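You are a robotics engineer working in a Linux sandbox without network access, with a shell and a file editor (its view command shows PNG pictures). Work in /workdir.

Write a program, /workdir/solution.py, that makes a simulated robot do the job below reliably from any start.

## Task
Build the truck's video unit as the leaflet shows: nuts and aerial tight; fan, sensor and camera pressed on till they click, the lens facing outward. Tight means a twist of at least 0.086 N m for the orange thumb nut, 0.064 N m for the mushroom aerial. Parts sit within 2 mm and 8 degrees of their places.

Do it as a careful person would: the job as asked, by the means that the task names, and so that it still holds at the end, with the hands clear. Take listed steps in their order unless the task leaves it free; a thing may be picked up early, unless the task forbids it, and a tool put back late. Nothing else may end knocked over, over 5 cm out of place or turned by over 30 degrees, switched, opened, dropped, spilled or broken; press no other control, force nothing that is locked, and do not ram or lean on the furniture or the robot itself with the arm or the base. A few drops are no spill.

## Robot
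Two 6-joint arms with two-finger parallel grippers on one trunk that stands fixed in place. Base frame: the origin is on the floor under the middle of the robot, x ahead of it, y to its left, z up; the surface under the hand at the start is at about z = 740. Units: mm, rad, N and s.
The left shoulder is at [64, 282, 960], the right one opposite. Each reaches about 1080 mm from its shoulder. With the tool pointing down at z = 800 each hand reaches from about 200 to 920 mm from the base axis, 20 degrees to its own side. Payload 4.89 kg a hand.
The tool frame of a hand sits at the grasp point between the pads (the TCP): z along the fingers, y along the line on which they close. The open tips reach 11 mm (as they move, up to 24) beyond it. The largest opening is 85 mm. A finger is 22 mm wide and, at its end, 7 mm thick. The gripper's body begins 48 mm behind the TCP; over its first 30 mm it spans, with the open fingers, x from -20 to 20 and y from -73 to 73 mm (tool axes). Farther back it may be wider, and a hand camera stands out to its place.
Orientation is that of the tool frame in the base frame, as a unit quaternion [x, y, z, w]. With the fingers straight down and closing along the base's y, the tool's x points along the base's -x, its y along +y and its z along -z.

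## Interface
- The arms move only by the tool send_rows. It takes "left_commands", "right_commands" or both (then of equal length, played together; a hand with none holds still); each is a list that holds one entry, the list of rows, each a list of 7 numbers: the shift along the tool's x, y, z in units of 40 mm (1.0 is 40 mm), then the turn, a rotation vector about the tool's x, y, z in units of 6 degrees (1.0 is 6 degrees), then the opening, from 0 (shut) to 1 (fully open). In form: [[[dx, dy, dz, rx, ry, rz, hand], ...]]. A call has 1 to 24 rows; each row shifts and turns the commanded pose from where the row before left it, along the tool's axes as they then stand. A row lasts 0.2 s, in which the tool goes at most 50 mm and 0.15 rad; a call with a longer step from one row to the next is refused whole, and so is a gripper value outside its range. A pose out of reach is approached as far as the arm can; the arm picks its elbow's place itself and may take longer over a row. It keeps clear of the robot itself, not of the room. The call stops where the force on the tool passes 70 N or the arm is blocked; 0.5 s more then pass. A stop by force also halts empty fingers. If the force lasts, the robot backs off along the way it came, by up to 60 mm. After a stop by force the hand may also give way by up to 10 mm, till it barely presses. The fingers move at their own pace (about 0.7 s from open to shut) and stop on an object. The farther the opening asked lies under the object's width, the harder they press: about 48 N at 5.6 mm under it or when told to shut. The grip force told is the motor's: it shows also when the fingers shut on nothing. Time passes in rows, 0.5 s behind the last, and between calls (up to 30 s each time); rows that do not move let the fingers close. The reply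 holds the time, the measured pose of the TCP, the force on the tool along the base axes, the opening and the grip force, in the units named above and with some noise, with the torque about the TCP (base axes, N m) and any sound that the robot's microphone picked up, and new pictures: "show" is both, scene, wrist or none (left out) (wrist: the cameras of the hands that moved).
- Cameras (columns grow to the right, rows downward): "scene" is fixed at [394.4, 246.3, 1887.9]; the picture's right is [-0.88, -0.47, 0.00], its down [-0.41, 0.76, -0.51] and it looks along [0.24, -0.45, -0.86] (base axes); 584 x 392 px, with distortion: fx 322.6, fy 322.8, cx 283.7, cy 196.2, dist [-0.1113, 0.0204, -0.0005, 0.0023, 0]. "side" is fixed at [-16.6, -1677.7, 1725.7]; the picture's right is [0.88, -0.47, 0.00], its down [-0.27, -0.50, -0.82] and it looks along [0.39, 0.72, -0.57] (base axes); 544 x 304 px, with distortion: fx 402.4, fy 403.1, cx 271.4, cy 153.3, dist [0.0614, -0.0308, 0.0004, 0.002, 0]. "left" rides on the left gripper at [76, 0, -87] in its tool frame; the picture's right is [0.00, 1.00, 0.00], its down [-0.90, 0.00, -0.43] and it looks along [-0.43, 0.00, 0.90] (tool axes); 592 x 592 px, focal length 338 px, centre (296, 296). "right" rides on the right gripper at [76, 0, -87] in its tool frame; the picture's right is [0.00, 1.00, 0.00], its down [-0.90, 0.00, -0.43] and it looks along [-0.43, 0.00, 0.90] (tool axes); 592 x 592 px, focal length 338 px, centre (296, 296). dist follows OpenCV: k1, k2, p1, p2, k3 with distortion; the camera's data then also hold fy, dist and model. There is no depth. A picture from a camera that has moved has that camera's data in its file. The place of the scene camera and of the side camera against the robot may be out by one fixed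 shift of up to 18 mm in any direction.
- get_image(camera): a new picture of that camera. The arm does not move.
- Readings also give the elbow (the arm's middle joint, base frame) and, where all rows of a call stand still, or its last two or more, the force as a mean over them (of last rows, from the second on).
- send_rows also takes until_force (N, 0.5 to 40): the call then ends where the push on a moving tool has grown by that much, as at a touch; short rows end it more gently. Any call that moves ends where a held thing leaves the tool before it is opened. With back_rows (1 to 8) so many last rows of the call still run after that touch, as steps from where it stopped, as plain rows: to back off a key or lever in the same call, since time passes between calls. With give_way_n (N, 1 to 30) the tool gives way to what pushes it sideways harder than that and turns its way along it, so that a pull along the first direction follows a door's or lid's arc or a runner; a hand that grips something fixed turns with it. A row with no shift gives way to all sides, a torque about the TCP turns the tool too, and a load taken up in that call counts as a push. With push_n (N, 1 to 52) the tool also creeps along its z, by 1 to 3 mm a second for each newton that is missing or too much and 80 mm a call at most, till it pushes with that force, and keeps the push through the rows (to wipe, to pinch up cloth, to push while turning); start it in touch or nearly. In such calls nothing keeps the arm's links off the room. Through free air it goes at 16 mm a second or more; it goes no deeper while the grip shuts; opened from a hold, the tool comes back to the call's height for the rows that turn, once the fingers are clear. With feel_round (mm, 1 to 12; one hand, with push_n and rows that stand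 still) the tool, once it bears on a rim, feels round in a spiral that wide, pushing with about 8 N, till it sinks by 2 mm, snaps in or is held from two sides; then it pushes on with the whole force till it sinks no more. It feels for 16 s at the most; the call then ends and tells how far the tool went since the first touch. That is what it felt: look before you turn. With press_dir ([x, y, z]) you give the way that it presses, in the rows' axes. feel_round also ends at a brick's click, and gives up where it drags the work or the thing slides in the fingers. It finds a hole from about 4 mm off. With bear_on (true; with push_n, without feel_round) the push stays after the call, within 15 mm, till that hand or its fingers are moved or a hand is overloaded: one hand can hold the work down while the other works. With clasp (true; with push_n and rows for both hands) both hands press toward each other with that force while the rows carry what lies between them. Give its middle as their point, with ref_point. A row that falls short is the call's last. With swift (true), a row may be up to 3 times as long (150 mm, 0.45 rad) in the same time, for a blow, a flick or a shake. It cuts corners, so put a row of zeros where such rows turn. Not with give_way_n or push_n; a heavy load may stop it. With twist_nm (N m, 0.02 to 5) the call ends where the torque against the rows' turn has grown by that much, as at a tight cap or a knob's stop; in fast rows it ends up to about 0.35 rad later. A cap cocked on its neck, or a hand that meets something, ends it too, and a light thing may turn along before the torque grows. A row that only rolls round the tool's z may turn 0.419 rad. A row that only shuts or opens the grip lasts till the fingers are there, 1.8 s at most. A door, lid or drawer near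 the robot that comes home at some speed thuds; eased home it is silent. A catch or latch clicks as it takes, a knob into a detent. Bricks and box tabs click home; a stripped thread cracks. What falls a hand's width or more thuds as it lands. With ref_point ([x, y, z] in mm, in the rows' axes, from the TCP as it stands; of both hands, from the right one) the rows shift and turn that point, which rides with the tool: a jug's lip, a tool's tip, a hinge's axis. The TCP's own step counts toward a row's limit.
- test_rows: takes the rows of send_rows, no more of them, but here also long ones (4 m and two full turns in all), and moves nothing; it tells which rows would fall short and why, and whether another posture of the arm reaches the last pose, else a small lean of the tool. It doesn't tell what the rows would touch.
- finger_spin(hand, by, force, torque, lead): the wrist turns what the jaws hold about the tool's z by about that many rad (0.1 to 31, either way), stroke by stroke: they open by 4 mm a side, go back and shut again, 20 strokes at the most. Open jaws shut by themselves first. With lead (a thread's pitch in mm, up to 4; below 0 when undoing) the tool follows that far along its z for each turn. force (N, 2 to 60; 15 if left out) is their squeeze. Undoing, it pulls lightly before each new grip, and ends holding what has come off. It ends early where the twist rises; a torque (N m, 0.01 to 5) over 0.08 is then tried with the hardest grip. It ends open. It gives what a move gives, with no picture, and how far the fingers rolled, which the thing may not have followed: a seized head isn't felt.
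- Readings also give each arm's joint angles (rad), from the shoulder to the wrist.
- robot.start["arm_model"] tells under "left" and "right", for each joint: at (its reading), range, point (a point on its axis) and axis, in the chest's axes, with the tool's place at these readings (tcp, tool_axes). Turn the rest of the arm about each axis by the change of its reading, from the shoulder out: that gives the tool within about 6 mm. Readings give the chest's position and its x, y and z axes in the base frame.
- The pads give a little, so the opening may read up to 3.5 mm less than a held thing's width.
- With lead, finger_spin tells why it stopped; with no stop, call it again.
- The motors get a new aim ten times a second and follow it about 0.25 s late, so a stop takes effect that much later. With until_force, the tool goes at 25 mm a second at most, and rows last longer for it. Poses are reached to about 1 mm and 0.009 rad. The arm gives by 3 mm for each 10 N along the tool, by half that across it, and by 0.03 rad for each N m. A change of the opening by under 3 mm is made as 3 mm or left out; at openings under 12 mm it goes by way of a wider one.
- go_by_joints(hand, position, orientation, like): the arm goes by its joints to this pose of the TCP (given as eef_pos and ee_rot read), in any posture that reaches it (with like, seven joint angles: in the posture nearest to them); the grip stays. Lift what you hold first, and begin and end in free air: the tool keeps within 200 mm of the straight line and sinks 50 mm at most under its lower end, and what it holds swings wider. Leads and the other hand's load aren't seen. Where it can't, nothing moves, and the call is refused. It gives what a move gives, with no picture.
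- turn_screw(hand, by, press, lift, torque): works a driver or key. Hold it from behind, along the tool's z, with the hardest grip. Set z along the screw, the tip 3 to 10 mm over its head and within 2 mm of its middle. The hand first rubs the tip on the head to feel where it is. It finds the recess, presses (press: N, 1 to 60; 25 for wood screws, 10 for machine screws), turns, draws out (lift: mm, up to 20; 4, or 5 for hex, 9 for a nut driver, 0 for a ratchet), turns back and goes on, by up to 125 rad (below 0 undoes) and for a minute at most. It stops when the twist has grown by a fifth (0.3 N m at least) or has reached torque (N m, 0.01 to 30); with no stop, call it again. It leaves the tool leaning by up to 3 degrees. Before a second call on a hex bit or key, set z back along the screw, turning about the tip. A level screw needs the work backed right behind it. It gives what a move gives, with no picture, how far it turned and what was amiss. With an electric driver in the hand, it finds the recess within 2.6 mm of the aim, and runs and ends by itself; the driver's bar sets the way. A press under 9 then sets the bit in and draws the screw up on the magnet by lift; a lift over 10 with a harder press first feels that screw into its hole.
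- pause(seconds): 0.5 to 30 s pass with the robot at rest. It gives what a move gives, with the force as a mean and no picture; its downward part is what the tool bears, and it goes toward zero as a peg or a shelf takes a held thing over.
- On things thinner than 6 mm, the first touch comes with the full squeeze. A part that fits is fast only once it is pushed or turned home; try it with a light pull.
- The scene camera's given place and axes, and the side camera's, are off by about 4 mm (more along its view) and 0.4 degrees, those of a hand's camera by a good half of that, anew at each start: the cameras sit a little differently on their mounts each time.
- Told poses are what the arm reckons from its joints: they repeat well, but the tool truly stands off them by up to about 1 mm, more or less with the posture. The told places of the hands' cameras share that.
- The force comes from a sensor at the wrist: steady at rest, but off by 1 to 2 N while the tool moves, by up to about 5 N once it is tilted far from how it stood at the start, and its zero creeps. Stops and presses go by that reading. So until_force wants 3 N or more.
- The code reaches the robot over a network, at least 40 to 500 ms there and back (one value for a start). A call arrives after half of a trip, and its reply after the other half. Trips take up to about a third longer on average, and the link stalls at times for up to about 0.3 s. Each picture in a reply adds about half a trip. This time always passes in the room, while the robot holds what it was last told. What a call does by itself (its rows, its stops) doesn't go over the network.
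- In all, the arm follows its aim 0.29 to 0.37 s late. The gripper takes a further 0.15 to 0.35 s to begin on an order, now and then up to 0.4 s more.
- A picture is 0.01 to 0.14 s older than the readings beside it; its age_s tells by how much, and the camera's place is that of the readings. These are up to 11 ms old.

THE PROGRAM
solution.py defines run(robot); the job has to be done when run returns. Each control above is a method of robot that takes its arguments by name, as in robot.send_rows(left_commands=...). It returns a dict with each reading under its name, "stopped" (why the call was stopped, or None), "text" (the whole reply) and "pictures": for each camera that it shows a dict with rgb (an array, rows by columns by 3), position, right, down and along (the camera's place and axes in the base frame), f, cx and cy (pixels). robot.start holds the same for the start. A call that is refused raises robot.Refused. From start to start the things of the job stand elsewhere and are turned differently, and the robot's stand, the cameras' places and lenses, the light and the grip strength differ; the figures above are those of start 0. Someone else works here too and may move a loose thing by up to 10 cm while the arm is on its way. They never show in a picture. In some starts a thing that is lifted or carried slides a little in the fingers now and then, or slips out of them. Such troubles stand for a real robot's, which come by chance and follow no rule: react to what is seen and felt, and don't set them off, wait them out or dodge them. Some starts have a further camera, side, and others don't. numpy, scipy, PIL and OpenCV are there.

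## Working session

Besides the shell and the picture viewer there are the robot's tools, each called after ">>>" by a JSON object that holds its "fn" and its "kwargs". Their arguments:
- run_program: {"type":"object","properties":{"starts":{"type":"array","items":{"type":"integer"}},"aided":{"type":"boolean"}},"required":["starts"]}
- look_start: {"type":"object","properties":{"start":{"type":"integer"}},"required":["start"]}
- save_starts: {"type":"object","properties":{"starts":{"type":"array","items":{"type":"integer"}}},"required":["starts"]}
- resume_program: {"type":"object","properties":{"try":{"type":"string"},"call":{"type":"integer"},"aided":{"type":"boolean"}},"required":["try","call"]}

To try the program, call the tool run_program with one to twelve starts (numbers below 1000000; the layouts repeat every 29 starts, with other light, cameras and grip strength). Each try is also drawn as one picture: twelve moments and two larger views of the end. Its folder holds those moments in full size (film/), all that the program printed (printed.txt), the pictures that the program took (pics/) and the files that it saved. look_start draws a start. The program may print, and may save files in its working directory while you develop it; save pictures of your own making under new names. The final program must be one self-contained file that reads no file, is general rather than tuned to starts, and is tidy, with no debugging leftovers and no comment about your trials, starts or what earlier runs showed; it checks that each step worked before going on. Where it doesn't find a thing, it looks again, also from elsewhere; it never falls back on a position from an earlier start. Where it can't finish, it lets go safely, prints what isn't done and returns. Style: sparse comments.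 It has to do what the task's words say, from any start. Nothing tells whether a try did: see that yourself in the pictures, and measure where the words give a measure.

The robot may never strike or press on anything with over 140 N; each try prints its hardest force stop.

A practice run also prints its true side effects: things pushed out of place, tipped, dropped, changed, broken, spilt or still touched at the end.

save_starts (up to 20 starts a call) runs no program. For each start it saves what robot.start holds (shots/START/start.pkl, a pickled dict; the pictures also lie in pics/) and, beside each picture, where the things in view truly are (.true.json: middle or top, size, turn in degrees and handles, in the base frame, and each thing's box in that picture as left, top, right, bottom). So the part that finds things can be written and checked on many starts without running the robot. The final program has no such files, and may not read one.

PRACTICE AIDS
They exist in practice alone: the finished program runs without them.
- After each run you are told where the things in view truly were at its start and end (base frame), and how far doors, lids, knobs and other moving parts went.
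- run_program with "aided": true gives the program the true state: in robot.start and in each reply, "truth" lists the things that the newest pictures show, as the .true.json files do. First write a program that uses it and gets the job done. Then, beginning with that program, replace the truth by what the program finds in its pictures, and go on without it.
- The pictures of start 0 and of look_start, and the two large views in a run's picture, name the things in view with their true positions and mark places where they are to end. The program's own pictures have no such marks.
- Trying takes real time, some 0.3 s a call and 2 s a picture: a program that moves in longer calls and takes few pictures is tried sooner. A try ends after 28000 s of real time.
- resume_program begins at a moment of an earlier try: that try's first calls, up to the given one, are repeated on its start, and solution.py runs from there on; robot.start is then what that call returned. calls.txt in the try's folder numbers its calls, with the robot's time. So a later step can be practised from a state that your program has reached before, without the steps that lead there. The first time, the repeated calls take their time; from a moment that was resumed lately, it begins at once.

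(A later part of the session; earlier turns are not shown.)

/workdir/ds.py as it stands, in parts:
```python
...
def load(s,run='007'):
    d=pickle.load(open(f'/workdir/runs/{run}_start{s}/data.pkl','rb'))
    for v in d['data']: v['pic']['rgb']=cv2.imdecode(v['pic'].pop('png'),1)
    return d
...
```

```bash
cd /workdir && sed -n 1,290p p3_job.py
```

```text
# ---------------------------------------------------------------- the job

# where a part goes on the mount, and the heights of its underside: when home, when it first bears, surely on its pins, and on top of them
Step = namedtuple('Step', 'kind x y seat bears inside entry')
STEPS = ([Step('grommet', x, y, 0, 0, h - 3, h) for x, y, h in PINS[:4]] + [Step('green board', 0, 0, 10, 10, 30, 40)]
         + [Step('standoff', x, y, 12, 12, h - 3, h) for x, y, h in PINS[:4]] + [Step('purple board', 0, 0, 26, 26, 30, 40)]
         + [Step('nut', x, y, 28, 31, 36, 40) for x, y, _ in PINS[:2]]
         + [Step('fan', 0, 0, 38.5, 40.3, 43, 46), Step('camera', -58, 0, 0, 1.3, 5, 8), Step('sensor', 58, -17, 0, 2, 5, 7.5),
            Step('aerial', *JACK, 4, 7, 11, 12)])
TIGHT = {'nut': .086, 'aerial': .064}
CLICKS = ('fan', 'camera', 'sensor')
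SLANT = 40  # the hand's lean when it takes a lying part that is to be stood up
SLANT_TIP = {'grommet': -1, 'standoff': 0, 'nut': 8, 'aerial': 51}  # where along that part the finger tips go
SPIN_TIP = {'nut': 43, 'aerial': 58}  # the finger tips' height over the plate when they turn a part


class Job:
    def __init__(self, robot):
        self.robot = robot
        self.arms = {side: Arm(robot, side) for side in ('left', 'right')}
        self.arm = self.mount = self.clutter = self.held = self.grasp = self.lost_at = None
        self.plate_z, self.loose, self.placed, self.failed = {}, [], [], []
        self.searches = self.retries = 0
        self.chance = np.random.default_rng(0)

    # ---- moving about

    def park(self, arm):
        arm.move(Pose(arm.aim.R, np.r_[arm.aim.t[:2], max(arm.aim.t[2], 900)]))
        arm.move(Pose(DOWN, [430, 430 * arm.sign, 1050]))

    def use(self, side):
        arm = self.arms[side]
        if arm is not self.arm:
            self.park(self.arms['left' if side == 'right' else 'right'])
            self.arm = arm
            if side in self.plate_z:
                self.mount.t[2] = self.plate_z[side]
        return arm

    def aloft(self, tool):
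        """The pose, raised until hand and load pass over the whole unit."""
        points = np.vstack([hand_points(0, 85)] + (self.held.hulls() if self.held else []))
        ceiling = self.mount.t[2] + max([56] + [p.highest() + 9 for p in self.placed])
        return tool.shifted(EZ * max(ceiling - tool(points)[:, 2].min(), 0))

    def travel(self, target, opening=None):
        """Up, across, and to a halt at or above the target."""
        arm, start, end = self.arm, self.aloft(self.arm.aim), self.aloft(target)
        if start.t[2] > arm.aim.t[2] + 3:
            arm.move(start, pace=25)
        arm.move(end, opening)

    def look_from(self, tool):
        self.travel(self.arm.within_reach(self.aloft(tool)), None if self.held else 85)
        return self.arm.look()

    def facing(self, tool, point, slope):
        """The pose, aloft and shifted so that the camera sees the point at that slope to the fingers' direction."""
        tool = self.aloft(tool)
        sight = tool.R @ [-slope, 0, 1]
        return tool.shifted(point - tool(LENS) - sight * (point[2] - tool(LENS)[2]) / sight[2])

    def whim(self):
        """A little chance in the choices, so that a failed one isn't simply repeated."""
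        return 2 * self.retries * self.chance.random()

    # ---- what is known of the place

    def mounted(self):
        return [self.mount(h) for h in FITTINGS + [h for p in self.placed for h in p.hulls()]]

    def things(self, without=None):
        return [self.mount(h) for h in FIXTURE] + self.mounted() + [h for p in self.loose if p is not without for h in p.hulls()]

    def room(self, without=None):
        return Room(self.mount, self.things(without), self.clutter)

    def above(self, spot, size, margin=0):
        return (abs(self.mount.inv()(spot)[:2]) < size[:2] / 2 + margin).all()

    def in_bounds(self, spot):
        x, y, _ = spot - self.mount.t
        return -320 < x < 190 and abs(y) < 400

    def note(self, parts, views):
        noted = []
        for part in parts:
            near = best_views(views, part.middle) or views
            level = self.mount.t[2] - PLATE[2] - (0 if self.above(part.middle, BOARD) else BOARD[2])
            part = lay_flat(part, near, level)
            if 'board' in part.kind:
                square_up(part, near)
            noted.append(part)
        self.loose = noted + [p for p in self.loose
                              if all(np.linalg.norm(p.middle - q.middle) > (20 if p.kind == q.kind else 6) for q in noted)]
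        for view in views:
            self.clutter.carve(view, self.things()[1:])
        return noted

    # ---- looking

    def locate_mount(self):
        arm = self.use('right')
        for x, y in ((620, -20), (520, 60), (720, 60), (620, -200), (600, 200)):
            arm.move(arm.within_reach(Pose(DOWN, [x, y, 1060])), 85)
            self.mount = find_mount(arm.look())
            if self.mount:
                self.clutter = Clutter(self.mount.t)
                return
        raise Trouble('the mount was not found')

    def get_bearings(self, side):
        arm = self.use(side)
        views = []
        for R in (about(EZ, -75), about(EY, -22), np.eye(3), about(EX, -22 * arm.sign), about(EZ, 75)):
            R = R @ DOWN
            views.append(self.look_from(Pose(R, self.mount.t - R @ (LENS + 190 * unit(np.array([-.26, 0, .97]))))))
        learn_wood(arm.eye, self.mount, views)
        self.mount = calibrate(arm.eye, self.mount, views)
        self.plate_z[side] = self.mount.t[2]
        self.survey([(-60, 60 * arm.sign), (-60, 200 * arm.sign), (70, 200 * arm.sign), (70, 60 * arm.sign)], views[2:3])

    def survey(self, places, views=(), yaw=0):
        """Looks down from these places round the mount and notes the loose parts."""
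        views = list(views) + [self.look_from(Pose(about(EZ, yaw) @ DOWN, self.mount.t + [x, y, 140])) for x, y in places]
        self.note(find_parts(views, self.in_bounds, self.mounted()), views)

    def inspect(self, spot, kind):
        """Two close views of a spot; returns the parts of that kind that they show."""
        arm = self.arm
        for yaw in np.array([0, 45, 90, 135]) * arm.sign + 35 * (self.retries % 3):
            R = about(EZ, -yaw) @ DOWN
            over = np.r_[spot[:2], self.mount.t[2] + 95 + 25 * self.above(spot, PLATE, 20)]
            poses = [Pose(R, over - R @ [x, y, 0]) for x, y in ((68, 0), (0, 30 * arm.sign))]
            if all(arm.solve(p) is not None and p.t[0] < self.mount.t[0] + 175 for p in poses):
                break
        views = [self.look_from(p) for p in poses]
        self.loose = [p for p in self.loose if np.hypot(*(p.middle - spot)[:2]) > 45]
        found = find_parts(views, lambda s: self.in_bounds(s) and np.hypot(*(s - spot)[:2]) < 130, self.mounted())
        if self.above(spot, PLATE, 30) and not any(p.kind == kind for p in found):
            found += self.fallen_on_mount(views, kind)
        return [p for p in self.note(found, views) if p.kind == kind]

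    def fallen_on_mount(self, views, kind):
        alike = [p for p in self.placed if CLUES[p.kind][0] == CLUES[kind][0]]
        known = [self.mount(h) for h in FITTINGS[-1:] + [h for p in alike for h in p.hulls()]]
        found = find_parts(views, lambda s: self.above(s, PLATE, 30), known, [kind], self.mount.t[2] + np.array([0, 12, 26, 38]))
        seats = np.array([self.mount([x, y, 0])[:2] for x, y, _ in PINS[:4]])
        return [p for p in found if p.score > .25 and np.linalg.norm(seats - p.middle[:2], axis=1).min() > 4]

    def search(self, kind):
        """Looks where a part was last lost, or else over all the work, from new places each time."""
        if self.lost_at is not None:
            spot, self.lost_at = self.lost_at, None
            x, y, _ = spot - self.mount.t
            self.survey([(min(x + dx, 130), y + dy) for dx, dy in ((-10, -45), (70, 45))])
            if self.above(spot, PLATE, 70) and not any(p.kind == kind for p in self.loose):
                self.inspect(self.mount.t, kind)
            return
        self.searches += 1
        shift, yaw = [(0, 0), (-45, 30), (25, -30), (-100, 0)][self.searches // 2 % 4]
        arm = self.use(self.arm.side if self.searches % 2 else 'left' if self.arm.side == 'right' else 'right')
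        self.survey([(x + shift, y * arm.sign) for x, y in ((-70, 20), (-70, 170), (-70, 300), (60, 300), (60, 170), (60, 20))], yaw=yaw)
        if not any(p.kind == kind for p in self.loose):
            self.inspect(self.mount([40 * (-1) ** self.searches, 0, 0]), kind)

    def locate(self, kind):
        """A loose part of that kind, just seen from close by."""
        def bother(part):
            far_side = (part.middle[1] > 0) != (self.arm.side == 'left')
            doubt = 10 * max(.35 - part.score, 0) + (not part.flat) + max(part.middle[0] - self.mount.t[0] - 150, 0) / 5
            return far_side + doubt + 3 * len(self.shunned(part)) + 2 * (angle(part.axis, EZ) > 20)

        for _ in range(7):
            known = [p for p in self.loose if p.kind == kind]
            if not known:
                self.search(kind)
                continue
            part = min(known, key=bother)
            if abs(part.middle[1]) > 60 and np.hypot(*(part.middle - self.arm.pivots[0])[:2]) > 780:
                self.use('left' if part.middle[1] > 0 else 'right')
            elif len(self.shunned(part)) == 2 and abs(part.middle[1]) < 150:
                self.use('left' if self.arm.side == 'right' else 'right')
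            seen = [p for p in self.inspect(part.middle, kind) if np.hypot(*(p.middle - part.middle)[:2]) < 35]
            if seen:
                return min(seen, key=lambda p: np.linalg.norm(p.middle - part.middle))
            self.lost_at = part.middle
        raise Trouble(f'no {kind} was found')

    def shunned(self, part):
        return [closing for spot, closing in self.failed if np.linalg.norm(spot - part.middle) < 12]

    def check_hold(self, view):
        """Measures how the part sits in the hand, and takes it out of the view."""
        tool = view.tool
        held = self.held.within(tool)
        sink = 3 if 'board' in held.kind else .3

        def trial(slid, turned, freedom, merit):
            start = held.pose.turned(about(tool.R[:, 1], turned), held.pose(self.grasp.grip.contact.mean(0))).shifted(tool.R[:, 0] * slid)
            part = fit(held.kind, start, [view], (3, .7, sink), (.01, freedom, 1), tool.R, (7, 5, 3, 2, 2))
            return part.score * merit, part

        _, best = max([trial(0, 0, .01, 1)] + [trial(slid, 0, .01, .85) for slid in (-3.5, 3.5)]
                      + [trial(0, turned, 5, .85) for turned in (0, -8, 8)], key=lambda t: t[0])
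        if best.score > .12:
            self.held = best.within(tool.inv())
        view.hidden = view.hidden | view.cover(self.held.within(tool).hulls(), 6)

    def check_mount(self, view, added=()):
        """Measures where the mount stands now; tells whether the view showed it well."""
        seen = max((fit('plate', self.mount, [view], (4, 4, .05), (.01, .01, 3), spans=spans, riders=[*self.placed, *added])
                    for spans in ((5, 3, 2, 2), (12, 8, 5, 3, 2, 2), (24, 16, 10, 6, 3, 2))), key=lambda p: p.score)
        if seen.score > .13:
            self.mount = seen.pose
        return seen.score > .13

    def find_mount_again(self):
        arm = self.arm
        arm.move(self.aloft(arm.aim))
        arm.move(arm.within_reach(Pose(DOWN, self.mount.t + [20, 0, 230])))
        view = arm.look()
        seen = find_mount(view)
        if seen:
            turn = (heading(seen.R[:, 0]) - heading(self.mount.R[:, 0]) + 90) % 180 - 90
            self.mount = Pose(about(EZ, turn) @ self.mount.R, np.r_[seen.t[:2], self.mount.t[2]])
        if not self.check_mount(view):
            raise Trouble('the mount is not where it was')

    # ---- taking and setting down

    def take(self, part):
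        arm, room = self.arm, self.room()
        grasp = plan_grasp(arm, part, self.room(without=part), self.shunned(part))
        self.failed.append((part.middle, EZ if grasp is None else grasp.pose.R[:, 1]))
        if grasp is None:
            raise Trouble(f'there is no way to take the {part.kind}')
        hand = grasp.pose(hand_points(grasp.grip.width, grasp.grip.width + SPARE))
        drop = 5 + max(-room.gap(hand, 4), part.highest() - hand[:, 2].min())
        ready = grasp.pose.shifted(EZ * drop)
        self.travel(ready, grasp.grip.width + SPARE)
        if grasp.risk > .5 and arm.move(ready, pace=5, until=5):
            raise Trouble(f'the hand met something near the {part.kind}')
        arm.settle(ready, EZ * 24, within=.7)
        self.close_on(part, grasp, drop)
        self.failed.pop()

    def close_on(self, part, grasp, drop):
        arm = self.arm
        if arm.lower(drop, until=4):
            if arm.pose.t[2] > grasp.pose.t[2] + 2.5:
                raise Trouble(f'the fingers met something over the {part.kind}')
            arm.rise(.8)
        arm.jaws(0)
        if not -3.5 < arm.opening - grasp.grip.width < 1.5:
            raise Trouble(f'the fingers did not get the {part.kind}')
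        pose = arm.pose.inv() * part.pose
        middle, closing = pose(grasp.grip.contact.mean(0)), pose.R @ grasp.axis
        self.held = Part(part.kind, pose.turned(swing(closing, EY * np.sign(closing[1])), middle).shifted(-EY * middle[1]))
        self.grasp, arm.holds, self.lost_at = grasp, arm.opening, None
        self.loose.remove(part)

    def let_go(self):
        self.arm.jaws(self.grasp.grip.width + SPARE)
        self.held = None

    def level_attitude(self, lean):
        """The held part's rotation with its axis as nearly that far from upright as the hand can bring it."""
        axis = self.held.axis
        askew = angle(axis, -EZ)
        across = EY if abs(axis[1]) < .5 else EX
        lean = np.clip(lean, askew - 52, askew + 55)
        up = min((about(across, a) @ axis for a in (lean, -lean)), key=lambda u: u[2] - .1 * u[0])
        return swing(DOWN @ up, EZ) @ DOWN @ self.held.pose.R

    def free_place(self, attitude, holds):
        """A pose on the open board for the held part in that attitude, with room for the hand in each of the holds."""
        arm, room, kind, grip = self.arm, self.room(), self.held.kind, self.grasp.grip
        level = room.table + BOARD[2]
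        spots = self.mount(box(np.arange(-210, 211, 15), np.arange(-75, 76, 15), [-PLATE[2]]))
        wish = (self.mount.t + [0, 130 * arm.sign, 0] + arm.pose.t) / 2
        spots = spots[np.argsort(np.linalg.norm(spots - wish, axis=1) + [30 * self.whim() for _ in spots])]
        hand = hand_points(grip.width, grip.width + SPARE)
        for radius in (grip.width / 2 + 28, grip.width / 2 + 14):
            disc = np.vstack([ring(r, 0, n=int(r)) for r in np.arange(4, radius, 5)])
            for spot in spots[(abs(room.over(spots[:, None] + disc, 4)) < .5).all(1)]:
                places = []
```

```bash
cd /workdir && sed -n 291,560p p3_job.py
```

```text
                for yaw in range(0, 360, 30):
                    part = Part(kind, Pose(about(EZ, yaw) @ attitude, spot))
                    part.pose.t += np.r_[(spot - part.pose(grip.contact.mean(0)))[:2], level - part.lowest()]
                    tools = [part.pose * h.inv() for h in holds]
                    body = np.vstack(part.hulls())
                    points = np.vstack([t(hand) for t in tools] + [body])
                    over = room.over(points, 9)
                    open_board = points[:, 2] - over < level + .5
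                    if (open_board | (over > 8)).all() and abs(room.over(body, 1) - body[:, 2] + level).max() < .5 and room.risk(points) < .5:
                        places.append((angle(tools[0].R[:, 0], arm.pose.R[:, 0]), yaw, part.pose, tools))
                for _, _, pose, tools in sorted(places):
                    if all(arm.solve(t) is not None and arm.solve(self.aloft(t)) is not None for t in tools):
                        return pose
        raise Trouble('there is no free place on the board')

    def set_down(self, place):
        """Lowers the held part till it touches the board, opens, and returns the part as it then rests."""
        arm = self.arm
        self.check_hold(self.look_from(place * self.held.pose.inv()))
        arm.move((place * self.held.pose.inv()).shifted(EZ * 12), pace=25)
        if not arm.lower(20, until=3):
            raise Trouble('the board was not felt')
        part = self.held.within(arm.pose)
        part.pose.t[2] = place.t[2]
        part.score = 1
        self.let_go()
        self.loose.append(part)
        return part

    def put_aside(self):
        """Sets the held part down on the board, turned as near to the way that it is wanted as may be."""
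        kind, tilt = self.held.kind, angle(self.arm.pose.R @ self.held.axis, EZ)
        lean = 0 if kind not in ROUND or kind in SPACERS and angle(self.held.axis, -EZ) < 35 and tilt < 50 else 86.5 if kind == 'aerial' else 90
        self.set_down(self.free_place(self.level_attitude(lean), [self.held.pose]))

    def slant(self):
        """Lays the part down and takes it again with the hand leaning toward its top, so that it can be stood up."""
        arm, held, grip = self.arm, self.held, self.grasp.grip
        axis, up = about(EY, SLANT) @ EX, about(EY, SLANT) @ -EZ
        rise = 11 * np.sin(np.radians(SLANT)) + 1.2 - grip.width / 2
        hold = Pose(swing(held.axis, axis) @ held.pose.R, EZ * tip_z(grip.width) - axis * SLANT_TIP[held.kind] - up * rise)
        part = self.set_down(self.free_place(self.level_attitude(86.5 if held.kind == 'aerial' else 90), [held.pose, hold]))
        part.pose = part.pose.turned(swing(part.axis, unit(part.axis * [1, 1, 0]) + EZ * .06 * (held.kind == 'aerial')), part.middle)
        part.pose.t[2] += self.mount.t[2] - PLATE[2] - part.lowest()
        tool = part.pose * hold.inv()
        arm.rise(3)
        arm.settle(tool.shifted(EZ * 3), EZ * 24, within=.7)
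        self.close_on(part, self.grasp._replace(pose=tool), 3)

    def fetch(self, kind):
        """Ends with a part of that kind in the hand, held so that it can go onto its pin."""
        for _ in range(4):
            part = self.locate(kind)
            self.take(part)
            held, grip, tilt = self.held, self.grasp.grip, angle(part.axis, EZ)
            if kind in SPACERS and (held.axis[0] < 0 if abs(tilt - 90) < 40 else tilt > 90):
                held.pose = held.pose * Pose(DOWN, EZ * HEIGHT[kind])
            tips = held.pose.inv()(hand_points(grip.width, grip.width)[:28])[:, 2].min()
            if kind in ROUND and grip.floor and abs(tilt - 90) < 40:
                if held.axis[0] > 0 and (part.flat or kind != 'nut'):
                    return self.slant()
            elif kind != 'nut' and grip.floor and angle(held.axis, -EZ) < 20 and -1.5 < tips - grip.floor < 3:
                return None
            self.put_aside()
        raise Trouble(f'the {kind} could not be taken the right way up')

    # ---- fitting

    def sighting(self, seat):
        """From where the camera sees the unit with the hand turned as it will be at that seat."""
        tool = self.mount * seat * self.held.pose.inv()
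        return self.facing(tool, self.mount([0, 0, 10]), .22 + .0036 * angle(tool.R[:, 2], -EZ))

    def seat_for(self, step):
        """The held part's pose on the mount (in the mount's frame), and how far short of it the fingers must stop."""
        arm, room, width = self.arm, self.room(), self.grasp.grip.width
        hand, options = hand_points(width, width + SPARE), []
        for yaw in [0] if step.kind == 'camera' else [0, 180] if 'board' in step.kind else range(0, 360, 10):
            seat = Pose(about(EZ, yaw), [step.x, step.y, step.bears])
            tool = self.mount * seat * self.held.pose.inv()
            short = max(.8 - room.gap(tool(hand)), 0)
            points = tool(hand) + EZ * short
            cost = (.6 * short - .3 * min(room.gap(points, 4), 0) + room.risk(points) + 3 * max(-tool.R[0, 2], 0) + self.whim()
                    + .006 * angle(tool.R[:, 0], arm.pose.R[:, 0]) + .01 * np.linalg.norm(self.sighting(seat).t - arm.pose.t)
                    + 30 * ('board' in step.kind and yaw > 0))
            if short < (step.entry - step.bears - 7 if step.kind in SPACERS else 1.5):
                options.append((cost, yaw, seat, short, tool))
        for _, _, seat, short, tool in sorted(options):
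            if all(arm.solve(pose) is not None for pose in (tool, self.aloft(tool), self.sighting(seat))):
                return seat, short
        self.put_aside()
        raise Trouble(f'the {step.kind} does not reach its place as it is held')

    def height(self):
        """The height of the held part's underside over the plate."""
        return self.arm.pose(self.held.pose.t)[2] - self.mount.t[2]

    def caught(self, unloaded):
        """Tries the held part with a light pull: one that has caught on its pin lifts the loose mount, and is set back."""
        arm = self.arm
        arm.move(arm.pose.shifted(EZ * 3.5), pace=2)
        heavy = arm.upward_force() < unloaded - .7
        if heavy:
            arm.lower(5, until=5, pace=2)
        return heavy

    def thread_on(self, step):
        """Brings the held part down its pin till it bears; returns its pose on the mount."""
        arm = self.arm
        for _ in range(3):
            seat, short = self.seat_for(step)
            view = self.look_from(self.sighting(seat))
            self.check_hold(view)
            if not self.check_mount(view):
                self.find_mount_again()
            hover = (self.mount * seat * self.held.pose.inv()).shifted(EZ * (step.entry - step.bears + 8))
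            self.travel(hover)
            arm.settle(hover, self.held.pose.t)
            goal, unloaded = step.bears + short, arm.upward_force()
            if not arm.lower(12, until=8, pace=2) and arm.force[2] < unloaded + 3:
                arm.lower(self.height() - goal + (1.5 if short < .5 else 0), until=8, pace=4 if step.kind in SPACERS else 3)
            if self.height() > goal + 2.5:
                arm.push(12, rows=5 + int(self.height() - goal) // 4)
            early = self.height() - step.entry
            if self.height() > step.inside and early < 3:
                arm.push(8, rows=2, feel_round=4)
            if self.height() < step.inside or self.caught(unloaded):
                return seat
            if early > 1.2:  # it hangs lower in the fingers than was thought: shift it along the line of sight
                sight = self.held.middle - LENS
                self.held.pose = self.held.pose.shifted(sight * min(early, 8) / -(arm.pose.R @ sight)[2])
            self.retries += 1
        self.put_aside()
        raise Trouble(f'the {step.kind} did not go onto its pin')

    def confirm(self, step, seat):
        """Looks whether the part that was let go sits on its pin."""
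        arm, place = self.arm, self.mount(seat.t)
        yaws = sorted(range(-90, 91, 45), key=lambda a: angle(about(EZ, a) @ -EX, arm.pose.R[:, 0]))
        for yaw in yaws[:3]:
            view = self.look_from(self.facing(Pose(about(EZ, yaw) @ DOWN, place + EZ * 70), place, .4))
            if not self.check_mount(view, [Part(step.kind, seat)]):
                self.find_mount_again()
            lifts = range(0, int(step.entry - step.bears) - 4, 4) if step.kind in SPACERS else [0]
            if any(self.sits(step.kind, self.mount * seat.shifted(EZ * up), view) for up in lifts):
                self.placed.append(Part(step.kind, seat))
                return
        self.lost_at = place
        raise Trouble(f'the {step.kind} does not sit on its pin')

    def sits(self, kind, pose, view):
        seen = fit(kind, pose, [view], (1, 1, 2), (3, 3, 3), spans=(4, 3, 2))
        top, least = (ring(19, 2), .3) if 'board' in kind else (ring(.37 * GRIPS[kind][0].width, HEIGHT[kind] - 1), .55)
        shown = view.share('white' if kind == 'camera' else CLUES[kind][0], seen.pose(top)) > least
        return shown and (seen.score > .18 or kind == 'standoff') and np.linalg.norm(seen.pose.t - pose.t) < 3.5

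    def come_down_on(self, step, tips, opening, roll=0):
        """Takes the empty hand to above a mounted part, with its wrist near that roll; returns the pose with the tips at that height."""
        arm = self.arm
        poses = [Pose(about(EZ, yaw) @ DOWN, self.mount([step.x, step.y, tips + tip_z(opening)])) for yaw in range(0, 360, 15)]
        rolls = [(abs(arm.spin * q[5] - roll), i) for i, p in enumerate(poses) if (q := arm.solve(p)) is not None]
        if not rolls:
            raise Trouble(f'the {step.kind} is out of reach')
        self.travel(poses[min(rolls)[1]], opening)
        return poses[min(rolls)[1]]

    def tighten(self, step):
        arm, width = self.arm, GRIPS[step.kind][0].width
        tool = self.come_down_on(step, SPIN_TIP[step.kind], width + SPARE, roll=-2)
        drop = step.bears + HEIGHT[step.kind] + 4 - SPIN_TIP[step.kind]
        arm.settle(tool.shifted(EZ * drop), EZ * 24)
        if arm.lower(drop, until=5):
            raise Trouble(f'the fingers met something over the {step.kind}')
        arm.jaws(0)
        if abs(arm.opening - width) > 3:
            raise Trouble(f'the fingers did not get the {step.kind}')
        arm.push(5, rows=12, roll=.3, twist_nm=TIGHT[step.kind])
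        arm.jaws(width + SPARE)
        stops = 0
        for _ in range(7):
            arm.settle(Pose(arm.pose.R, tool.t), EZ * 24)
            reply = arm.twirl(3 if stops else 18, 1.5 * TIGHT[step.kind])
            if 'nothing' in reply['text']:
                break
            stops = stops + 1 if 'rose to the torque' in reply['text'] else 0
            if stops == 2:
                return
        raise Trouble(f'the {step.kind} did not come tight')

    def clicked(self):
        return any(arm.snaps for arm in self.arms.values())

    def press(self, step):
        """Presses on the part with the shut fingers till it clicks."""
        arm = self.arm
        arm.settle(self.come_down_on(step, step.bears + HEIGHT[step.kind] + 5, 0, arm.spin * arm.joints[5]), EZ * 24)
        arm.lower(9, until=5)
        for force in (30, 52, 52):
            arm.push(force, rows=8)
            if self.clicked():
                return
        raise Trouble(f'the {step.kind} did not click')

    def install(self, index):
        step = STEPS[index]
        if len(self.placed) > index:
            seat = self.placed.pop().pose
        else:
            if not self.held:
                self.fetch(step.kind)
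            seat = self.thread_on(step)
            if step.kind in CLICKS:
                self.arm.push(15)
            self.let_go()
        self.confirm(step, seat)
        if step.kind in TIGHT:
            self.tighten(step)
        elif step.kind in CLICKS and not self.clicked():
            self.press(step)
        self.placed[-1].pose.t[2] = step.seat

    def recover(self):
        arm = self.arm
        self.retries += 1
        if not arm.holds:
            self.held, self.lost_at = None, arm.pose(EZ * 24) if self.lost_at is None else self.lost_at
            if arm.grip == 0:
                arm.jaws(arm.opening + SPARE)
        arm.move(self.aloft(arm.aim), pace=20)

    def persist(self, action, *details):
        for tries_left in range(6, -1, -1):
            try:
                if tries_left < 6 and self.mount:
                    self.recover()
                return action(*details)
            except (Trouble, self.robot.Refused) as trouble:
                print(f'{trouble}{"; trying again" if tries_left else ""}')
        raise Trouble('no try is left')

    def build(self, index):
        self.retries = 0
        for arm in self.arms.values():
            arm.snaps = 0
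        self.persist(self.install, index)

    def withdraw(self):
        if self.held:
            self.put_aside()
        self.park(self.arm)


def run(robot):
    job, done = Job(robot), 0
    try:
        job.persist(job.locate_mount)
        for side in ('right', 'left'):
            job.persist(job.get_bearings, side)
        while done < len(STEPS):
            job.build(done)
            done += 1
    except Trouble:
        print('Not done:', ', '.join(step.kind for step in STEPS[done:]))
    try:
        job.persist(job.withdraw)
    except Trouble:
        print('The hands are not clear.')
```

```bash
cd /workdir && cat dev.py rp.py summ.py tr.sh lg.sh ed.py; ls runs | tail -30; df -h . | tail -1
```

```text
# ======== DEV ONLY ========
import pickle, time, traceback, sys, os
np.set_printoptions(precision=2, suppress=True, linewidth=200)
LOG = None
def log(*a):
    print(*a, file=LOG, flush=True)
def fmt(x):
    if isinstance(x, Pose): return 'P(%.1f %.1f %.1f|z%s h%.0f)' % (*x.t, np.round(x.R[:, 2], 2), heading(x.R[:, 0]))
    if isinstance(x, Part): return '<%s %.1f %.1f %.1f ax%s s%.2f low%.1f>' % (x.kind, *x.middle, np.round(x.axis, 2), x.score, x.lowest())
    if isinstance(x, Grasp): return 'G(%s w%g cost%.1f risk%.1f)' % (fmt(x.pose), x.grip.width, x.cost, x.risk)
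    if isinstance(x, Step): return 'Step%s' % (tuple(x),)
    if isinstance(x, (list, tuple)): return '[' + ', '.join(fmt(y) for y in x[:20]) + ']'
    if isinstance(x, (float, np.floating)): return '%.2f' % x
    if isinstance(x, (View, Room, Arm)): return type(x).__name__
    if isinstance(x, np.ndarray): return str(x).replace('\n', '')
    return str(x)
class Proxy:
    def __init__(s, r): s.r = r; s.start = r.start; s.Refused = r.Refused; s.n = BASE; s.truth = []; s.t = 0
    def __getattr__(s, name):
        def call(**k):
            o = getattr(s.r, name)(**k); s.n += 1; s.t = o.get('t', s.t)
            if s.t > CAP: raise KeyboardInterrupt('time cap')
            if 'truth' in o and name == 'get_image': s.truth = o['truth']
            side = k.get('hand') or k.get('camera') or ('left' if 'left_commands' in k else 'right' if 'right_commands' in k else JOB.arm.side if JOB.arm else 'right')
            if name == 'get_image':
                log('      #%d picture %s' % (s.n, side))
                PICS.append(dict(n=s.n, side=side, pic={a: b for a, b in o['pictures'][side].items() if a != 'rgb'}, truth=o.get('truth'), tool=(JOB.arm.pose.R, JOB.arm.pose.t), w=JOB.arm.opening,
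                                 eye=(JOB.arm.eye.offset, JOB.arm.eye.wood), held=JOB.held and (JOB.held.kind, JOB.held.pose.R, JOB.held.pose.t), mount=JOB.mount and (JOB.mount.R, JOB.mount.t.copy()), ctx=list(STACK), placed=[(p.kind, p.pose.R, p.pose.t.copy()) for p in JOB.placed]))
            elif name != 'pause':
                kk = {a: (len(b[0]) if 'commands' in a else b) for a, b in k.items() if a != 'press_dir'}
                extra = [l for l in o['text'].split('\n') if not l.startswith(('left_', 'right_', 't:', 'chest')) and l.strip() and 'joints allow' not in l]
                log('      #%d t%.1f %s %s -> %s F%s w%.1f %s' % (s.n, s.t, '' if name == 'send_rows' else name, ' '.join('%s=%s' % (a.replace('_commands', ''), b) for a, b in kk.items()), o[side + '_eef_pos'], o[side + '_contact_force'], o[side + '_opening'], ('T%s ' % o[side + '_ft_torque'] if name != 'send_rows' or 'push_n' in k else '') + ' | '.join(extra).replace('the force on the tool changed by as much as was asked; the commanded pose now lies on the row\'s line, as far along as the tool got','TOUCH').replace(' (left hand)','')[:600]))
            return o
        return call
STACK = []; PICS = []; BASE = 0; JOB = None
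def trace(owner, name, after=None):
    f = getattr(owner, name) if isinstance(owner, type) else owner[name]
    def g(*a, **k):
        if name == 'install': checkpoint(a[1])
        log(' ' * len(STACK) + '>', name, fmt([x for x in a if not isinstance(x, (RealJob, Arm, Room, View))]) if name != 'note' else '')
        STACK.append(name)
        try: r = f(*a, **k)
        except Trouble as e:
            if not hasattr(e, 'told'): log('!!! TROUBLE', e); e.told = 1
            raise
        finally: STACK.pop()
        x = after(a[0], r) if after else '' if r is None else fmt(r)
        if x: log(' ' * len(STACK) + '<', name, x)
        return r
    setattr(owner, name, g) if isinstance(owner, type) else owner.__setitem__(name, g)
def near_truth(job, p):
    T = [t for t in job.robot.truth if p.kind.split()[0] in t['name']]
    if not T: return ''
    t = min(T, key=lambda t: np.linalg.norm(p.middle - t['centre']))
    return ' truth %s tilt %s yaw %s' % (t['centre'], t['tilt'], t['yaw'])
CLASSES = ('Pose', 'Part', 'Arm', 'Eye', 'Clutter')
def checkpoint(index):
    import zlib
    def enc(x):
        if type(x).__name__ in CLASSES: return {'__c': type(x).__name__, 'id': id(x), 'd': enc({k: v for k, v in x.__dict__.items() if k != 'robot'})}
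        if isinstance(x, (Grasp, Grip)): return {'__t': type(x).__name__, 'v': enc(list(x))}
        if isinstance(x, dict): return {k: enc(v) for k, v in x.items()}
        if isinstance(x, (list, tuple)): return [enc(v) for v in x]
        return x
    open('ck_%d.z' % JOB.robot.n, 'wb').write(zlib.compress(pickle.dumps(enc(dict(JOB.__dict__, robot=None, index=index))), 1))
    pickle.dump(PICS, open('pics.pkl', 'wb'))
    log('CHECKPOINT call', JOB.robot.n, 'step', index, 't%.0f' % JOB.robot.t, 'cpu %.0f' % time.process_time())
def restore(path, robot):
    import zlib
    seen = {}
    def dec(x):
        if isinstance(x, dict) and '__t' in x: return globals()[x['__t']](*dec(x['v']))
        if isinstance(x, dict) and '__c' in x:
            if x['id'] not in seen:
                seen[x['id']] = o = object.__new__(globals()[x['__c']]); o.__dict__ = dec(x['d'])
            return seen[x['id']]
        if isinstance(x, dict): return {k: dec(v) for k, v in x.items()}
        if isinstance(x, list): return [dec(v) for v in x]
        return x
    job = object.__new__(Job); job.__dict__ = dec(pickle.loads(zlib.decompress(open(path, 'rb').read())))
    job.robot = robot
    for a in job.arms.values(): a.robot = robot
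    return job
for n in 'install fetch take slant set_down put_aside free_place seat_for thread_on height inspect search recover get_bearings press tighten confirm find_mount_again fallen_on_mount withdraw'.split():
    if hasattr(Job, n): trace(Job, n)
trace(Job, 'locate', lambda j, r: fmt(r) + near_truth(j, r))
trace(Job, 'note')
trace(Job, 'sits')
trace(Job, 'check_hold', lambda j, r: fmt(j.held))
trace(Job, 'close_on', lambda j, r: fmt(j.held))
trace(Job, 'check_mount', lambda j, r: fmt(j.mount) + ' yaw %.2f %s' % (heading(j.mount.R[:, 0]), r))
trace(globals(), 'plan_grasp')
real_run, RealJob = run, Job
def run(robot):
    global LOG, JOB, BASE, Job
    LOG = open('log.txt', 'w')
    if RESUME: BASE = int(RESUME.split('ck_')[1][:-2])
    p = Proxy(robot)
    try:
        if RESUME:
            JOB = restore(RESUME, p)
            for index in range(JOB.index, min(STOP, len(STEPS))):
                JOB.build(index)
            JOB.withdraw()
        else:
            JOB = RealJob(p); Job = lambda r: JOB
            del STEPS[STOP:]
            real_run(p)
            if 'extra' in globals(): extra(JOB)
    except BaseException:
        log(traceback.format_exc()); print(traceback.format_exc()[-300:])
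    pickle.dump(PICS, open('pics.pkl', 'wb'))
    print('placed', len(JOB.placed), 't %.0f' % p.t, 'cpu %.0f' % time.process_time())
import pickle,zlib,glob,cv2,numpy as np,os,re
import core
from core import *
np.set_printoptions(precision=2,suppress=True,linewidth=200)
def D(run,s): return '/workdir/runs/%s_start%d/'%(run,s)
def pics(run,s):
    P=pickle.load(open(D(run,s)+'pics.pkl','rb'))
    F=sorted((f for f in glob.glob(D(run,s)+'pics/*.png') if '/000_' not in f),key=lambda f:int(f.split('/')[-1].split('_')[0]))
    for m,f in zip(P,F): m['file']=f
    return P
def mkview(run,s,m,eye=None):
    f=m['file']
    pic=dict(m['pic'],rgb=cv2.imread(f)[...,::-1].copy())
    if eye is None: eye=Eye(); eye.offset,eye.wood=m['eye']
    v=View(pic,eye,Pose(*m['tool']),m['w']); v.meta=m
    return v
def restore(run,s,call):
    seen={}
    def dec(x):
        if isinstance(x,dict) and '__t' in x: return getattr(core,x['__t'])(*dec(x['v']))
        if isinstance(x,dict) and '__c' in x:
            if x['id'] not in seen:
                seen[x['id']]=o=object.__new__(getattr(core,x['__c'])); o.__dict__=dec(x['d'])
            return seen[x['id']]
        if isinstance(x,dict): return {k:dec(v) for k,v in x.items()}
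        if isinstance(x,list): return [dec(v) for v in x]
        return x
    cks=sorted(int(f.split('ck_')[1][:-2]) for f in glob.glob(D(run,s)+'ck_*.z'))
    c=max([c for c in cks if c<=call] or cks[:1])
    job=object.__new__(Job); job.__dict__=dec(pickle.loads(zlib.decompress(open(D(run,s)+'ck_%d.z'%c,'rb').read())))
    return job
def grid(ims,cols):
    ims=list(ims)
    while len(ims)%cols: ims.append(ims[0]*0)
    return np.vstack([np.hstack(ims[i:i+cols]) for i in range(0,len(ims),cols)])
def cropat(im,u,h,n):
    A=np.array([[n/(2*h),0,n/2-.5-u[0]*n/(2*h)],[0,n/(2*h),n/2-.5-u[1]*n/(2*h)]])
    return cv2.warpAffine(im,A,(n,n),flags=cv2.INTER_CUBIC)
def draw(view,part,h=None,n=200,centre=None,gain=1):
    c=part.middle if centre is None else centre
    u=view.project(c); h=(h or 12+HEIGHT[part.kind]*.45+(22 if 'board' in part.kind else 8 if part.kind in('fan','sensor') else 0))*338/view.depth(c)
    im=cropat(np.uint8(np.clip(view.rgb*float(gain),0,255)),u,h,n).copy(); k=n/(2*h)
    for p,X,nn in outline(SHAPES[part.kind],part.pose,view):
        for q in (view.project(X)-u)*k+n/2-.5: cv2.circle(im,tuple(np.int32(q*8)),6,(0,255,255),-1,cv2.LINE_AA,3)
    return im
def label(im,t,y=12): cv2.putText(im,t,(3,y),0,.42,(0,0,0),3); cv2.putText(im,t,(3,y),0,.42,(255,255,255),1); return im
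def save(im,f='v/a.png'): cv2.imwrite('/workdir/'+f,im[...,::-1])
NAME={'red grommet':'grommet','brass standoff':'standoff','orange thumb nut':'nut','mushroom aerial':'aerial','green power board':'green board','purple transmitter board':'purple board','round fan':'fan','yellow position sensor':'sensor','white camera':'camera'}
import re,sys,glob
run=sys.argv[1]
for d in sorted(glob.glob(f'runs/{run}_start*'),key=lambda d:int(d.split('start')[1])):
    if sys.argv[2:] and d.split('start')[1] not in sys.argv[2:]: continue
    out=[];cur=None;inthread=False
    for l in open(d+'/log.txt'):
        s=l.strip()
        if s.startswith('CHECKPOINT'):
            st=int(s.split()[4])
            if cur is None or cur[0]!=st: cur=[st,[]]; out.append(cur)
        if cur is None: continue
        e=cur[1]
        if s.startswith('> thread_on'): inthread=True
        if s.startswith(('> confirm','!!!','> put_aside')): inthread=False
        if s.startswith('> slant'): e.append('sl')
        if s.startswith('> put_aside'): e.append('aside')
        if s.startswith('> search'): e.append('SEARCH')
        if s.startswith('> find_mount_again'): e.append('FMA')
        if s.startswith('< seat_for'): e.append('^')
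        if s.startswith('< sits False'): e.append('n')
        if s.startswith('> press'): e.append('press')
        if inthread and 'feel_round' in s: e.append('FEEL')
        elif inthread and 'push_n=12' in s: e.append('push')
        if inthread and s.startswith('< height'):
            h='%.1f'%float(s.split()[2])
            if e and re.match(r'^-?[\d.]+$',e[-1]): e[-1]=h
            else: e.append(h)
        if 'heard' in s: e.append('['+s.split('heard:')[1].split('|')[0].strip()+(' '+re.search(r'push_n=(\d+)',s).group(1) if 'push_n' in s else '')+']')
        g=re.search(r'rolled: ([-\d.]+)',s)
        if g: e.append('r%.0f'%float(g.group(1)))
        if s.startswith('!!!'): e.append('!'+s[12:]+'!')
    print(d.split('/')[1],' | '.join('%d:%s'%(a,' '.join(b).replace('^ ','^')) for a,b in out))
#!/bin/bash
# tr.sh RUN START PATTERN BEFORE AFTER [nth]
n=$(grep -n "$3" runs/${1}_start$2/log.txt | sed -n "${6:-1}p" | cut -d: -f1); f=$((n-$4)); [ $f -lt 1 ] && f=1
./lg.sh $1 $2 $f $((n+$5)) | grep -v "^> note\|^< inspect\|^> sits" | uniq
#!/bin/bash
# lg.sh RUN START FROM TO
sed -n "${3:-1},${4:-99999}p" runs/${1}_start${2}/log.txt | grep -v "> height\|find_parts\|> inspect\|> check_\|> plan_grasp\|> let_go\|> take\|> close_on\|> seat_for\|> free_place\|picture\|> locate\|< thread_on\|> fetch" | sed -E 's/(left|right) joints allow[^]]*\]//; s/the force on the tool changed by as much.*got/TOUCH/; s/\(left hand\)//; s/; the commanded pose is now the measured one/ SYNC/; s/^ +//; s/  +/ /g' | cut -c1-${W:-230}
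class Ed:
    def __init__(s,f): s.f=f; s.s=open(f).read()
    def rep(s,a,b):
        assert s.s.count(a)==1,(s.s.count(a),a); s.s=s.s.replace(a,b)
    def between(s,a,b,new):
        i=s.s.index(a); j=s.s.index(b,i); s.s=s.s[:i]+new+s.s[j:]
    def save(s): open(s.f,'w').write(s.s)
007_start20
007_start21
007_start26
007_start3
007_start6
008_start0
009_start0
009_start13
009_start19
009_start3
010_start0
010_start12
010_start13
010_start19
010_start21
010_start26
010_start3
010_start6
011_start0
011_start13
011_start21
011_start26
012_start12
012_start16
012_start19
012_start20
012_start25
012_start3
012_start6
012_start7
/dev/vda        252G  4.4G   77G   6% /
```

```bash
cd /workdir && ls shots | tr '\n' ' '; ls shots/0 shots/0/pics; python - <<'E'
import json,glob
for s in range(29):
    T={}
    for f in glob.glob(f'shots/{s}/pics/*.true.json'):
        d=json.load(open(f))
        d=d if isinstance(d,list) else d.get('things',d)
        for t in d:
            T[(t['name'],tuple(t['centre']))]=t
    out=[]
    m=[t for (n,c),t in T.items() if 'mount' in n]
    mc=m[0]['centre'] if m else [0,0,0]
    for (n,c),t in T.items():
        if any(k in n for k in('camera','fan','sensor','board')) and t.get('tilt',0)>3: out.append('%s %.0f,%.0f z%.0f t%s'%(n.split()[-1] if 'board' not in n else n.split()[0],c[0]-mc[0],c[1]-mc[1],c[2],t['tilt']))
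    print(s,out)
E
```

```text
0 1 10 11 12 13 14 15 16 17 18 19 2 20 21 22 23 24 25 26 27 28 3 4 5 6 7 8 9 shots/0:
pics
start.pkl

shots/0/pics:
000_left.json
000_left.png
000_left.true.json
000_right.json
000_right.png
000_right.true.json
000_scene.json
000_scene.png
000_scene.true.json
000_side.json
000_side.png
000_side.true.json
0 ['green 594,195 z751 t10', 'sensor 836,90 z750 t19']
1 ['green 534,112 z750 t6']
2 []
3 ['camera 595,169 z758 t23']
4 ['purple 531,-77 z754 t6']
5 ['purple 634,-119 z754 t7']
6 ['fan 737,175 z749 t14', 'camera 494,195 z758 t20', 'sensor 499,-174 z752 t30']
7 []
8 []
9 ['green 599,65 z752 t9']
10 ['green 487,220 z751 t7']
11 []
12 ['purple 638,49 z754 t7']
13 ['sensor 548,-104 z751 t24']
14 ['purple 879,-99 z756 t13']
15 ['purple 531,-31 z753 t7', 'fan 543,178 z749 t14', 'camera 787,249 z758 t23', 'sensor 788,-112 z750 t16']
16 ['fan 880,-36 z751 t20', 'camera 749,316 z761 t47']
17 []
18 ['fan 447,87 z750 t18', 'camera 688,180 z758 t13']
19 ['green 580,212 z750 t6', 'sensor 599,-99 z752 t28']
20 ['fan 830,-70 z751 t21', 'camera 675,312 z758 t24']
21 ['fan 639,242 z749 t12']
22 ['purple 493,73 z754 t9', 'fan 738,71 z749 t14']
23 []
24 []
25 ['purple 633,-66 z753 t8', 'sensor 887,-155 z750 t18']
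26 []
27 ['green 531,293 z750 t7']
28 ['green 534,4 z750 t7', 'fan 781,289 z750 t19']
```

```bash
cd /workdir && python summ.py 012 | cut -c1-2500
```

```text
012_start3 0:^1.3 | 1:^38.0 push -0.2 | 2:^2.0 | 3:^1.4 | 4:^10.2 | 5:^11.5 | 6:^11.7 | 7:^11.8 | 8:^11.8 | 9:^25.9 | 10:sl ^31.7 r17 r16 r1 r0 | 11:sl ^32.8 n n r17 r16 r2 r0 r0 r0 r0 r0 r0 r0 | 12:^39.9 press [snap 30] | 13:!the fingers met something over the camera! aside ^0.9 press [snap 30] | 14:^1.2 [snap 15] | 15:sl ^8.8 r15 r0 r0 r0 r0 r0 r0 r0
012_start6 0:^-0.2 | 1:^-0.2 | 2:sl ^9.3 | 3:sl ^10.6 | 4:^10.4 | 5:^29.1 push 11.5 | 6:^29.0 push 27.3 | 7:^25.0 push 23.9 | 8:SEARCH SEARCH ^11.5 | 9:^26.1 | 10:sl ^31.8 r17 r16 r2 r0 | 11:aside sl ^30.0 n n r17 r16 r2 r0 r0 r0 r0 r0 r0 r0 | 12:^39.9 press [snap 52] | 13:^0.8 press [snap 30] | 14:^1.9 press [snap 30] | 15:sl ^7.8 r15 r0 r0 r0 r0 r0 r0 r0
012_start7 0:^-0.2 | 1:^-0.2 | 2:^1.1 | 3:^0.8 | 4:^10.3 | 5:^11.6 | 6:^11.8 | 7:^12.0 | 8:^11.8 | 9:^26.2 | 10:sl ^32.4 r17 r16 r2 r0 | 11:!the hand met something near the nut! aside sl ^32.7 r17 r16 r2 r0 r0 r0 r0 r0 r0 r0 | 12:^38.7 press [snap 30] | 13:^1.3 press [snap 52] | 14:^1.6 [snap] | 15:sl ^9.2 r15 r0 r0 r0 r0 r0 r0 r0
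012_start12 0:!the fingers did not get the grommet! ^37.7 push 30.8 | 1:^32.2 push 31.3 | 2:^26.0 push 25.3 | 3:sl ^9.9 | 4:^10.6 | 5:^28.7 push 11.5 | 6:^11.8 | 7:^11.7 | 8:sl ^12.6 | 9:^26.3 | 10:sl ^32.1 r17 r16 r2 r0 | 11:aside aside aside aside !the nut could not be taken the right way up! aside aside aside aside !the nut could not be taken the right way up! aside aside aside aside !the nut could not be taken the right way up! aside aside aside aside !the nut could not be taken the right way up! aside aside aside aside !the nut could not be taken the right way up! aside aside aside aside !the nut could not be taken the right way up! aside aside aside aside !the nut could not be taken the right way up!
012_start16 0:^-0.0 | 1:^-0.3 | 2:^25.9 push 25.1 | 3:^25.4 push 24.9 | 4:aside ^9.6 | 5:^11.5 | 6:^12.1 | 7:^12.1 | 8:sl ^12.4 | 9:^26.1 | 10:sl ^30.4 r17 r16 r1 r0 | 11:sl ^31.3 r17 r16 r2 r0 r0 r0 r0 r0 r0 r0 | 12:^41.2 press [snap 52] | 13:aside ^7.9 push 7.8 FEEL 8.0 ^8.4 push 8.3 FEEL 8.4 ^8.0 push 7.9 FEEL 7.9 aside !the camera did not go onto its pin! ^8.0 push 7.9 FEEL 8.0 ^8.0 push 7.9 FEEL 8.2 ^8.0 push 7.8 FEEL 7.8 aside !the camera did not go onto its pin! ^7.8 push 7.7 FEEL 7.3 ^7.6 push 7.5 FEEL 7.7 ^8.3 push 8.2 FEEL 5.4 aside !the camera did not go onto its pin! ^FMA 7.9 push 7.8 FEEL 7.8 ^7.9 push 7.8 FEEL 7.8 ^7.8 push 7.6 FEEL 7.7 aside !the camera did not go onto its pin! ^7.9 push 7.8 FEEL 8.1 ^8.0 push 7.9 FEEL 7.9 ^7.9 push 7.8 FEEL 7.8 aside !the camera did not go onto its pin! ^8.0 push 7.9 FEEL 7.7 ^7.8 push 7.8 FEEL 7.8 ^7.8 push 7.7 FEEL 7.8 aside !the camera did not go onto its pin! ^8.1 push 8.0 FEEL 8.0 ^
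012_start19 0:^-0.0 | 1:^!the part slipped out of the fingers! ^-0.4 | 2:^-0.1 | 3:^1.0 | 4:^10.0 | 5:^11.3 | 6:^11.9 | 7:^11.5 | 8:^11.6 | 9:^26.3 | 10:sl ^31.0 r17 r16 r1 r0 | 11:sl ^31.1 n n r17 r16 r2 r0 r0 r0 r0 r0 r0 r0 | 12:^40.0 n press [snap 30] | 13:^1.1 press [snap 30] | 14:^4.8 push -0.6 press [snap 30] | 15:sl ^6.6 r15 r0 r0 r0 r0 r0 r0 r0
012_start20 0:^-0.0 | 1:^-0.3 | 2:^1.8 | 3:^0.9 | 4:^9.9 | 5:^11.8 | 6:!the fingers did not get the standoff! ^38.4 push 27.3 | 7:!the hand met something near the standoff! ^11.9 | 8:!the fingers met something over the standoff! sl ^11.9 | 9:^26.4 | 10:sl ^29.9 r17 r16 r2 r0 | 11:sl ^32.6 r17 r16 r2 r0 r0 r0 r0 r0 r0 r0 | 12:^42.2 press [snap 30] | 13:!there is no way to take the camera! !there is no way to take the camera! !there is no way to take the camera! !there is no way to take the camera! !there is no way to take the camera! !there is no way to take the camera! !there is no way to take the camera!
012_start25 0:^27.0 push -0.4 | 1:^2.3 | 2:!the fingers did not get the grommet! ^1.6 | 3:^31.1 push -0.6 | 4:^9.2 | 5:^11.8 | 6:aside !the part slipped out of the fingers! ^12.0 n n n n n n | 7:^11.8 | 8:SEARCH ^11.7 | 9:^25.7 | 10:sl ^31.5 r17 r16 r2 r0 | 11:aside sl ^30.4 r17 r16 r2 r0 r0 r0 r0 r0 r0 r0 | 12:^39.9 press [snap 52] | 13:^1.1 press [snap 30] | 14:^0.9 press [snap 30] | 15:sl ^14.2 push 9.0 r15 r0 r0 r0 r0 r0 r0 r0
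```

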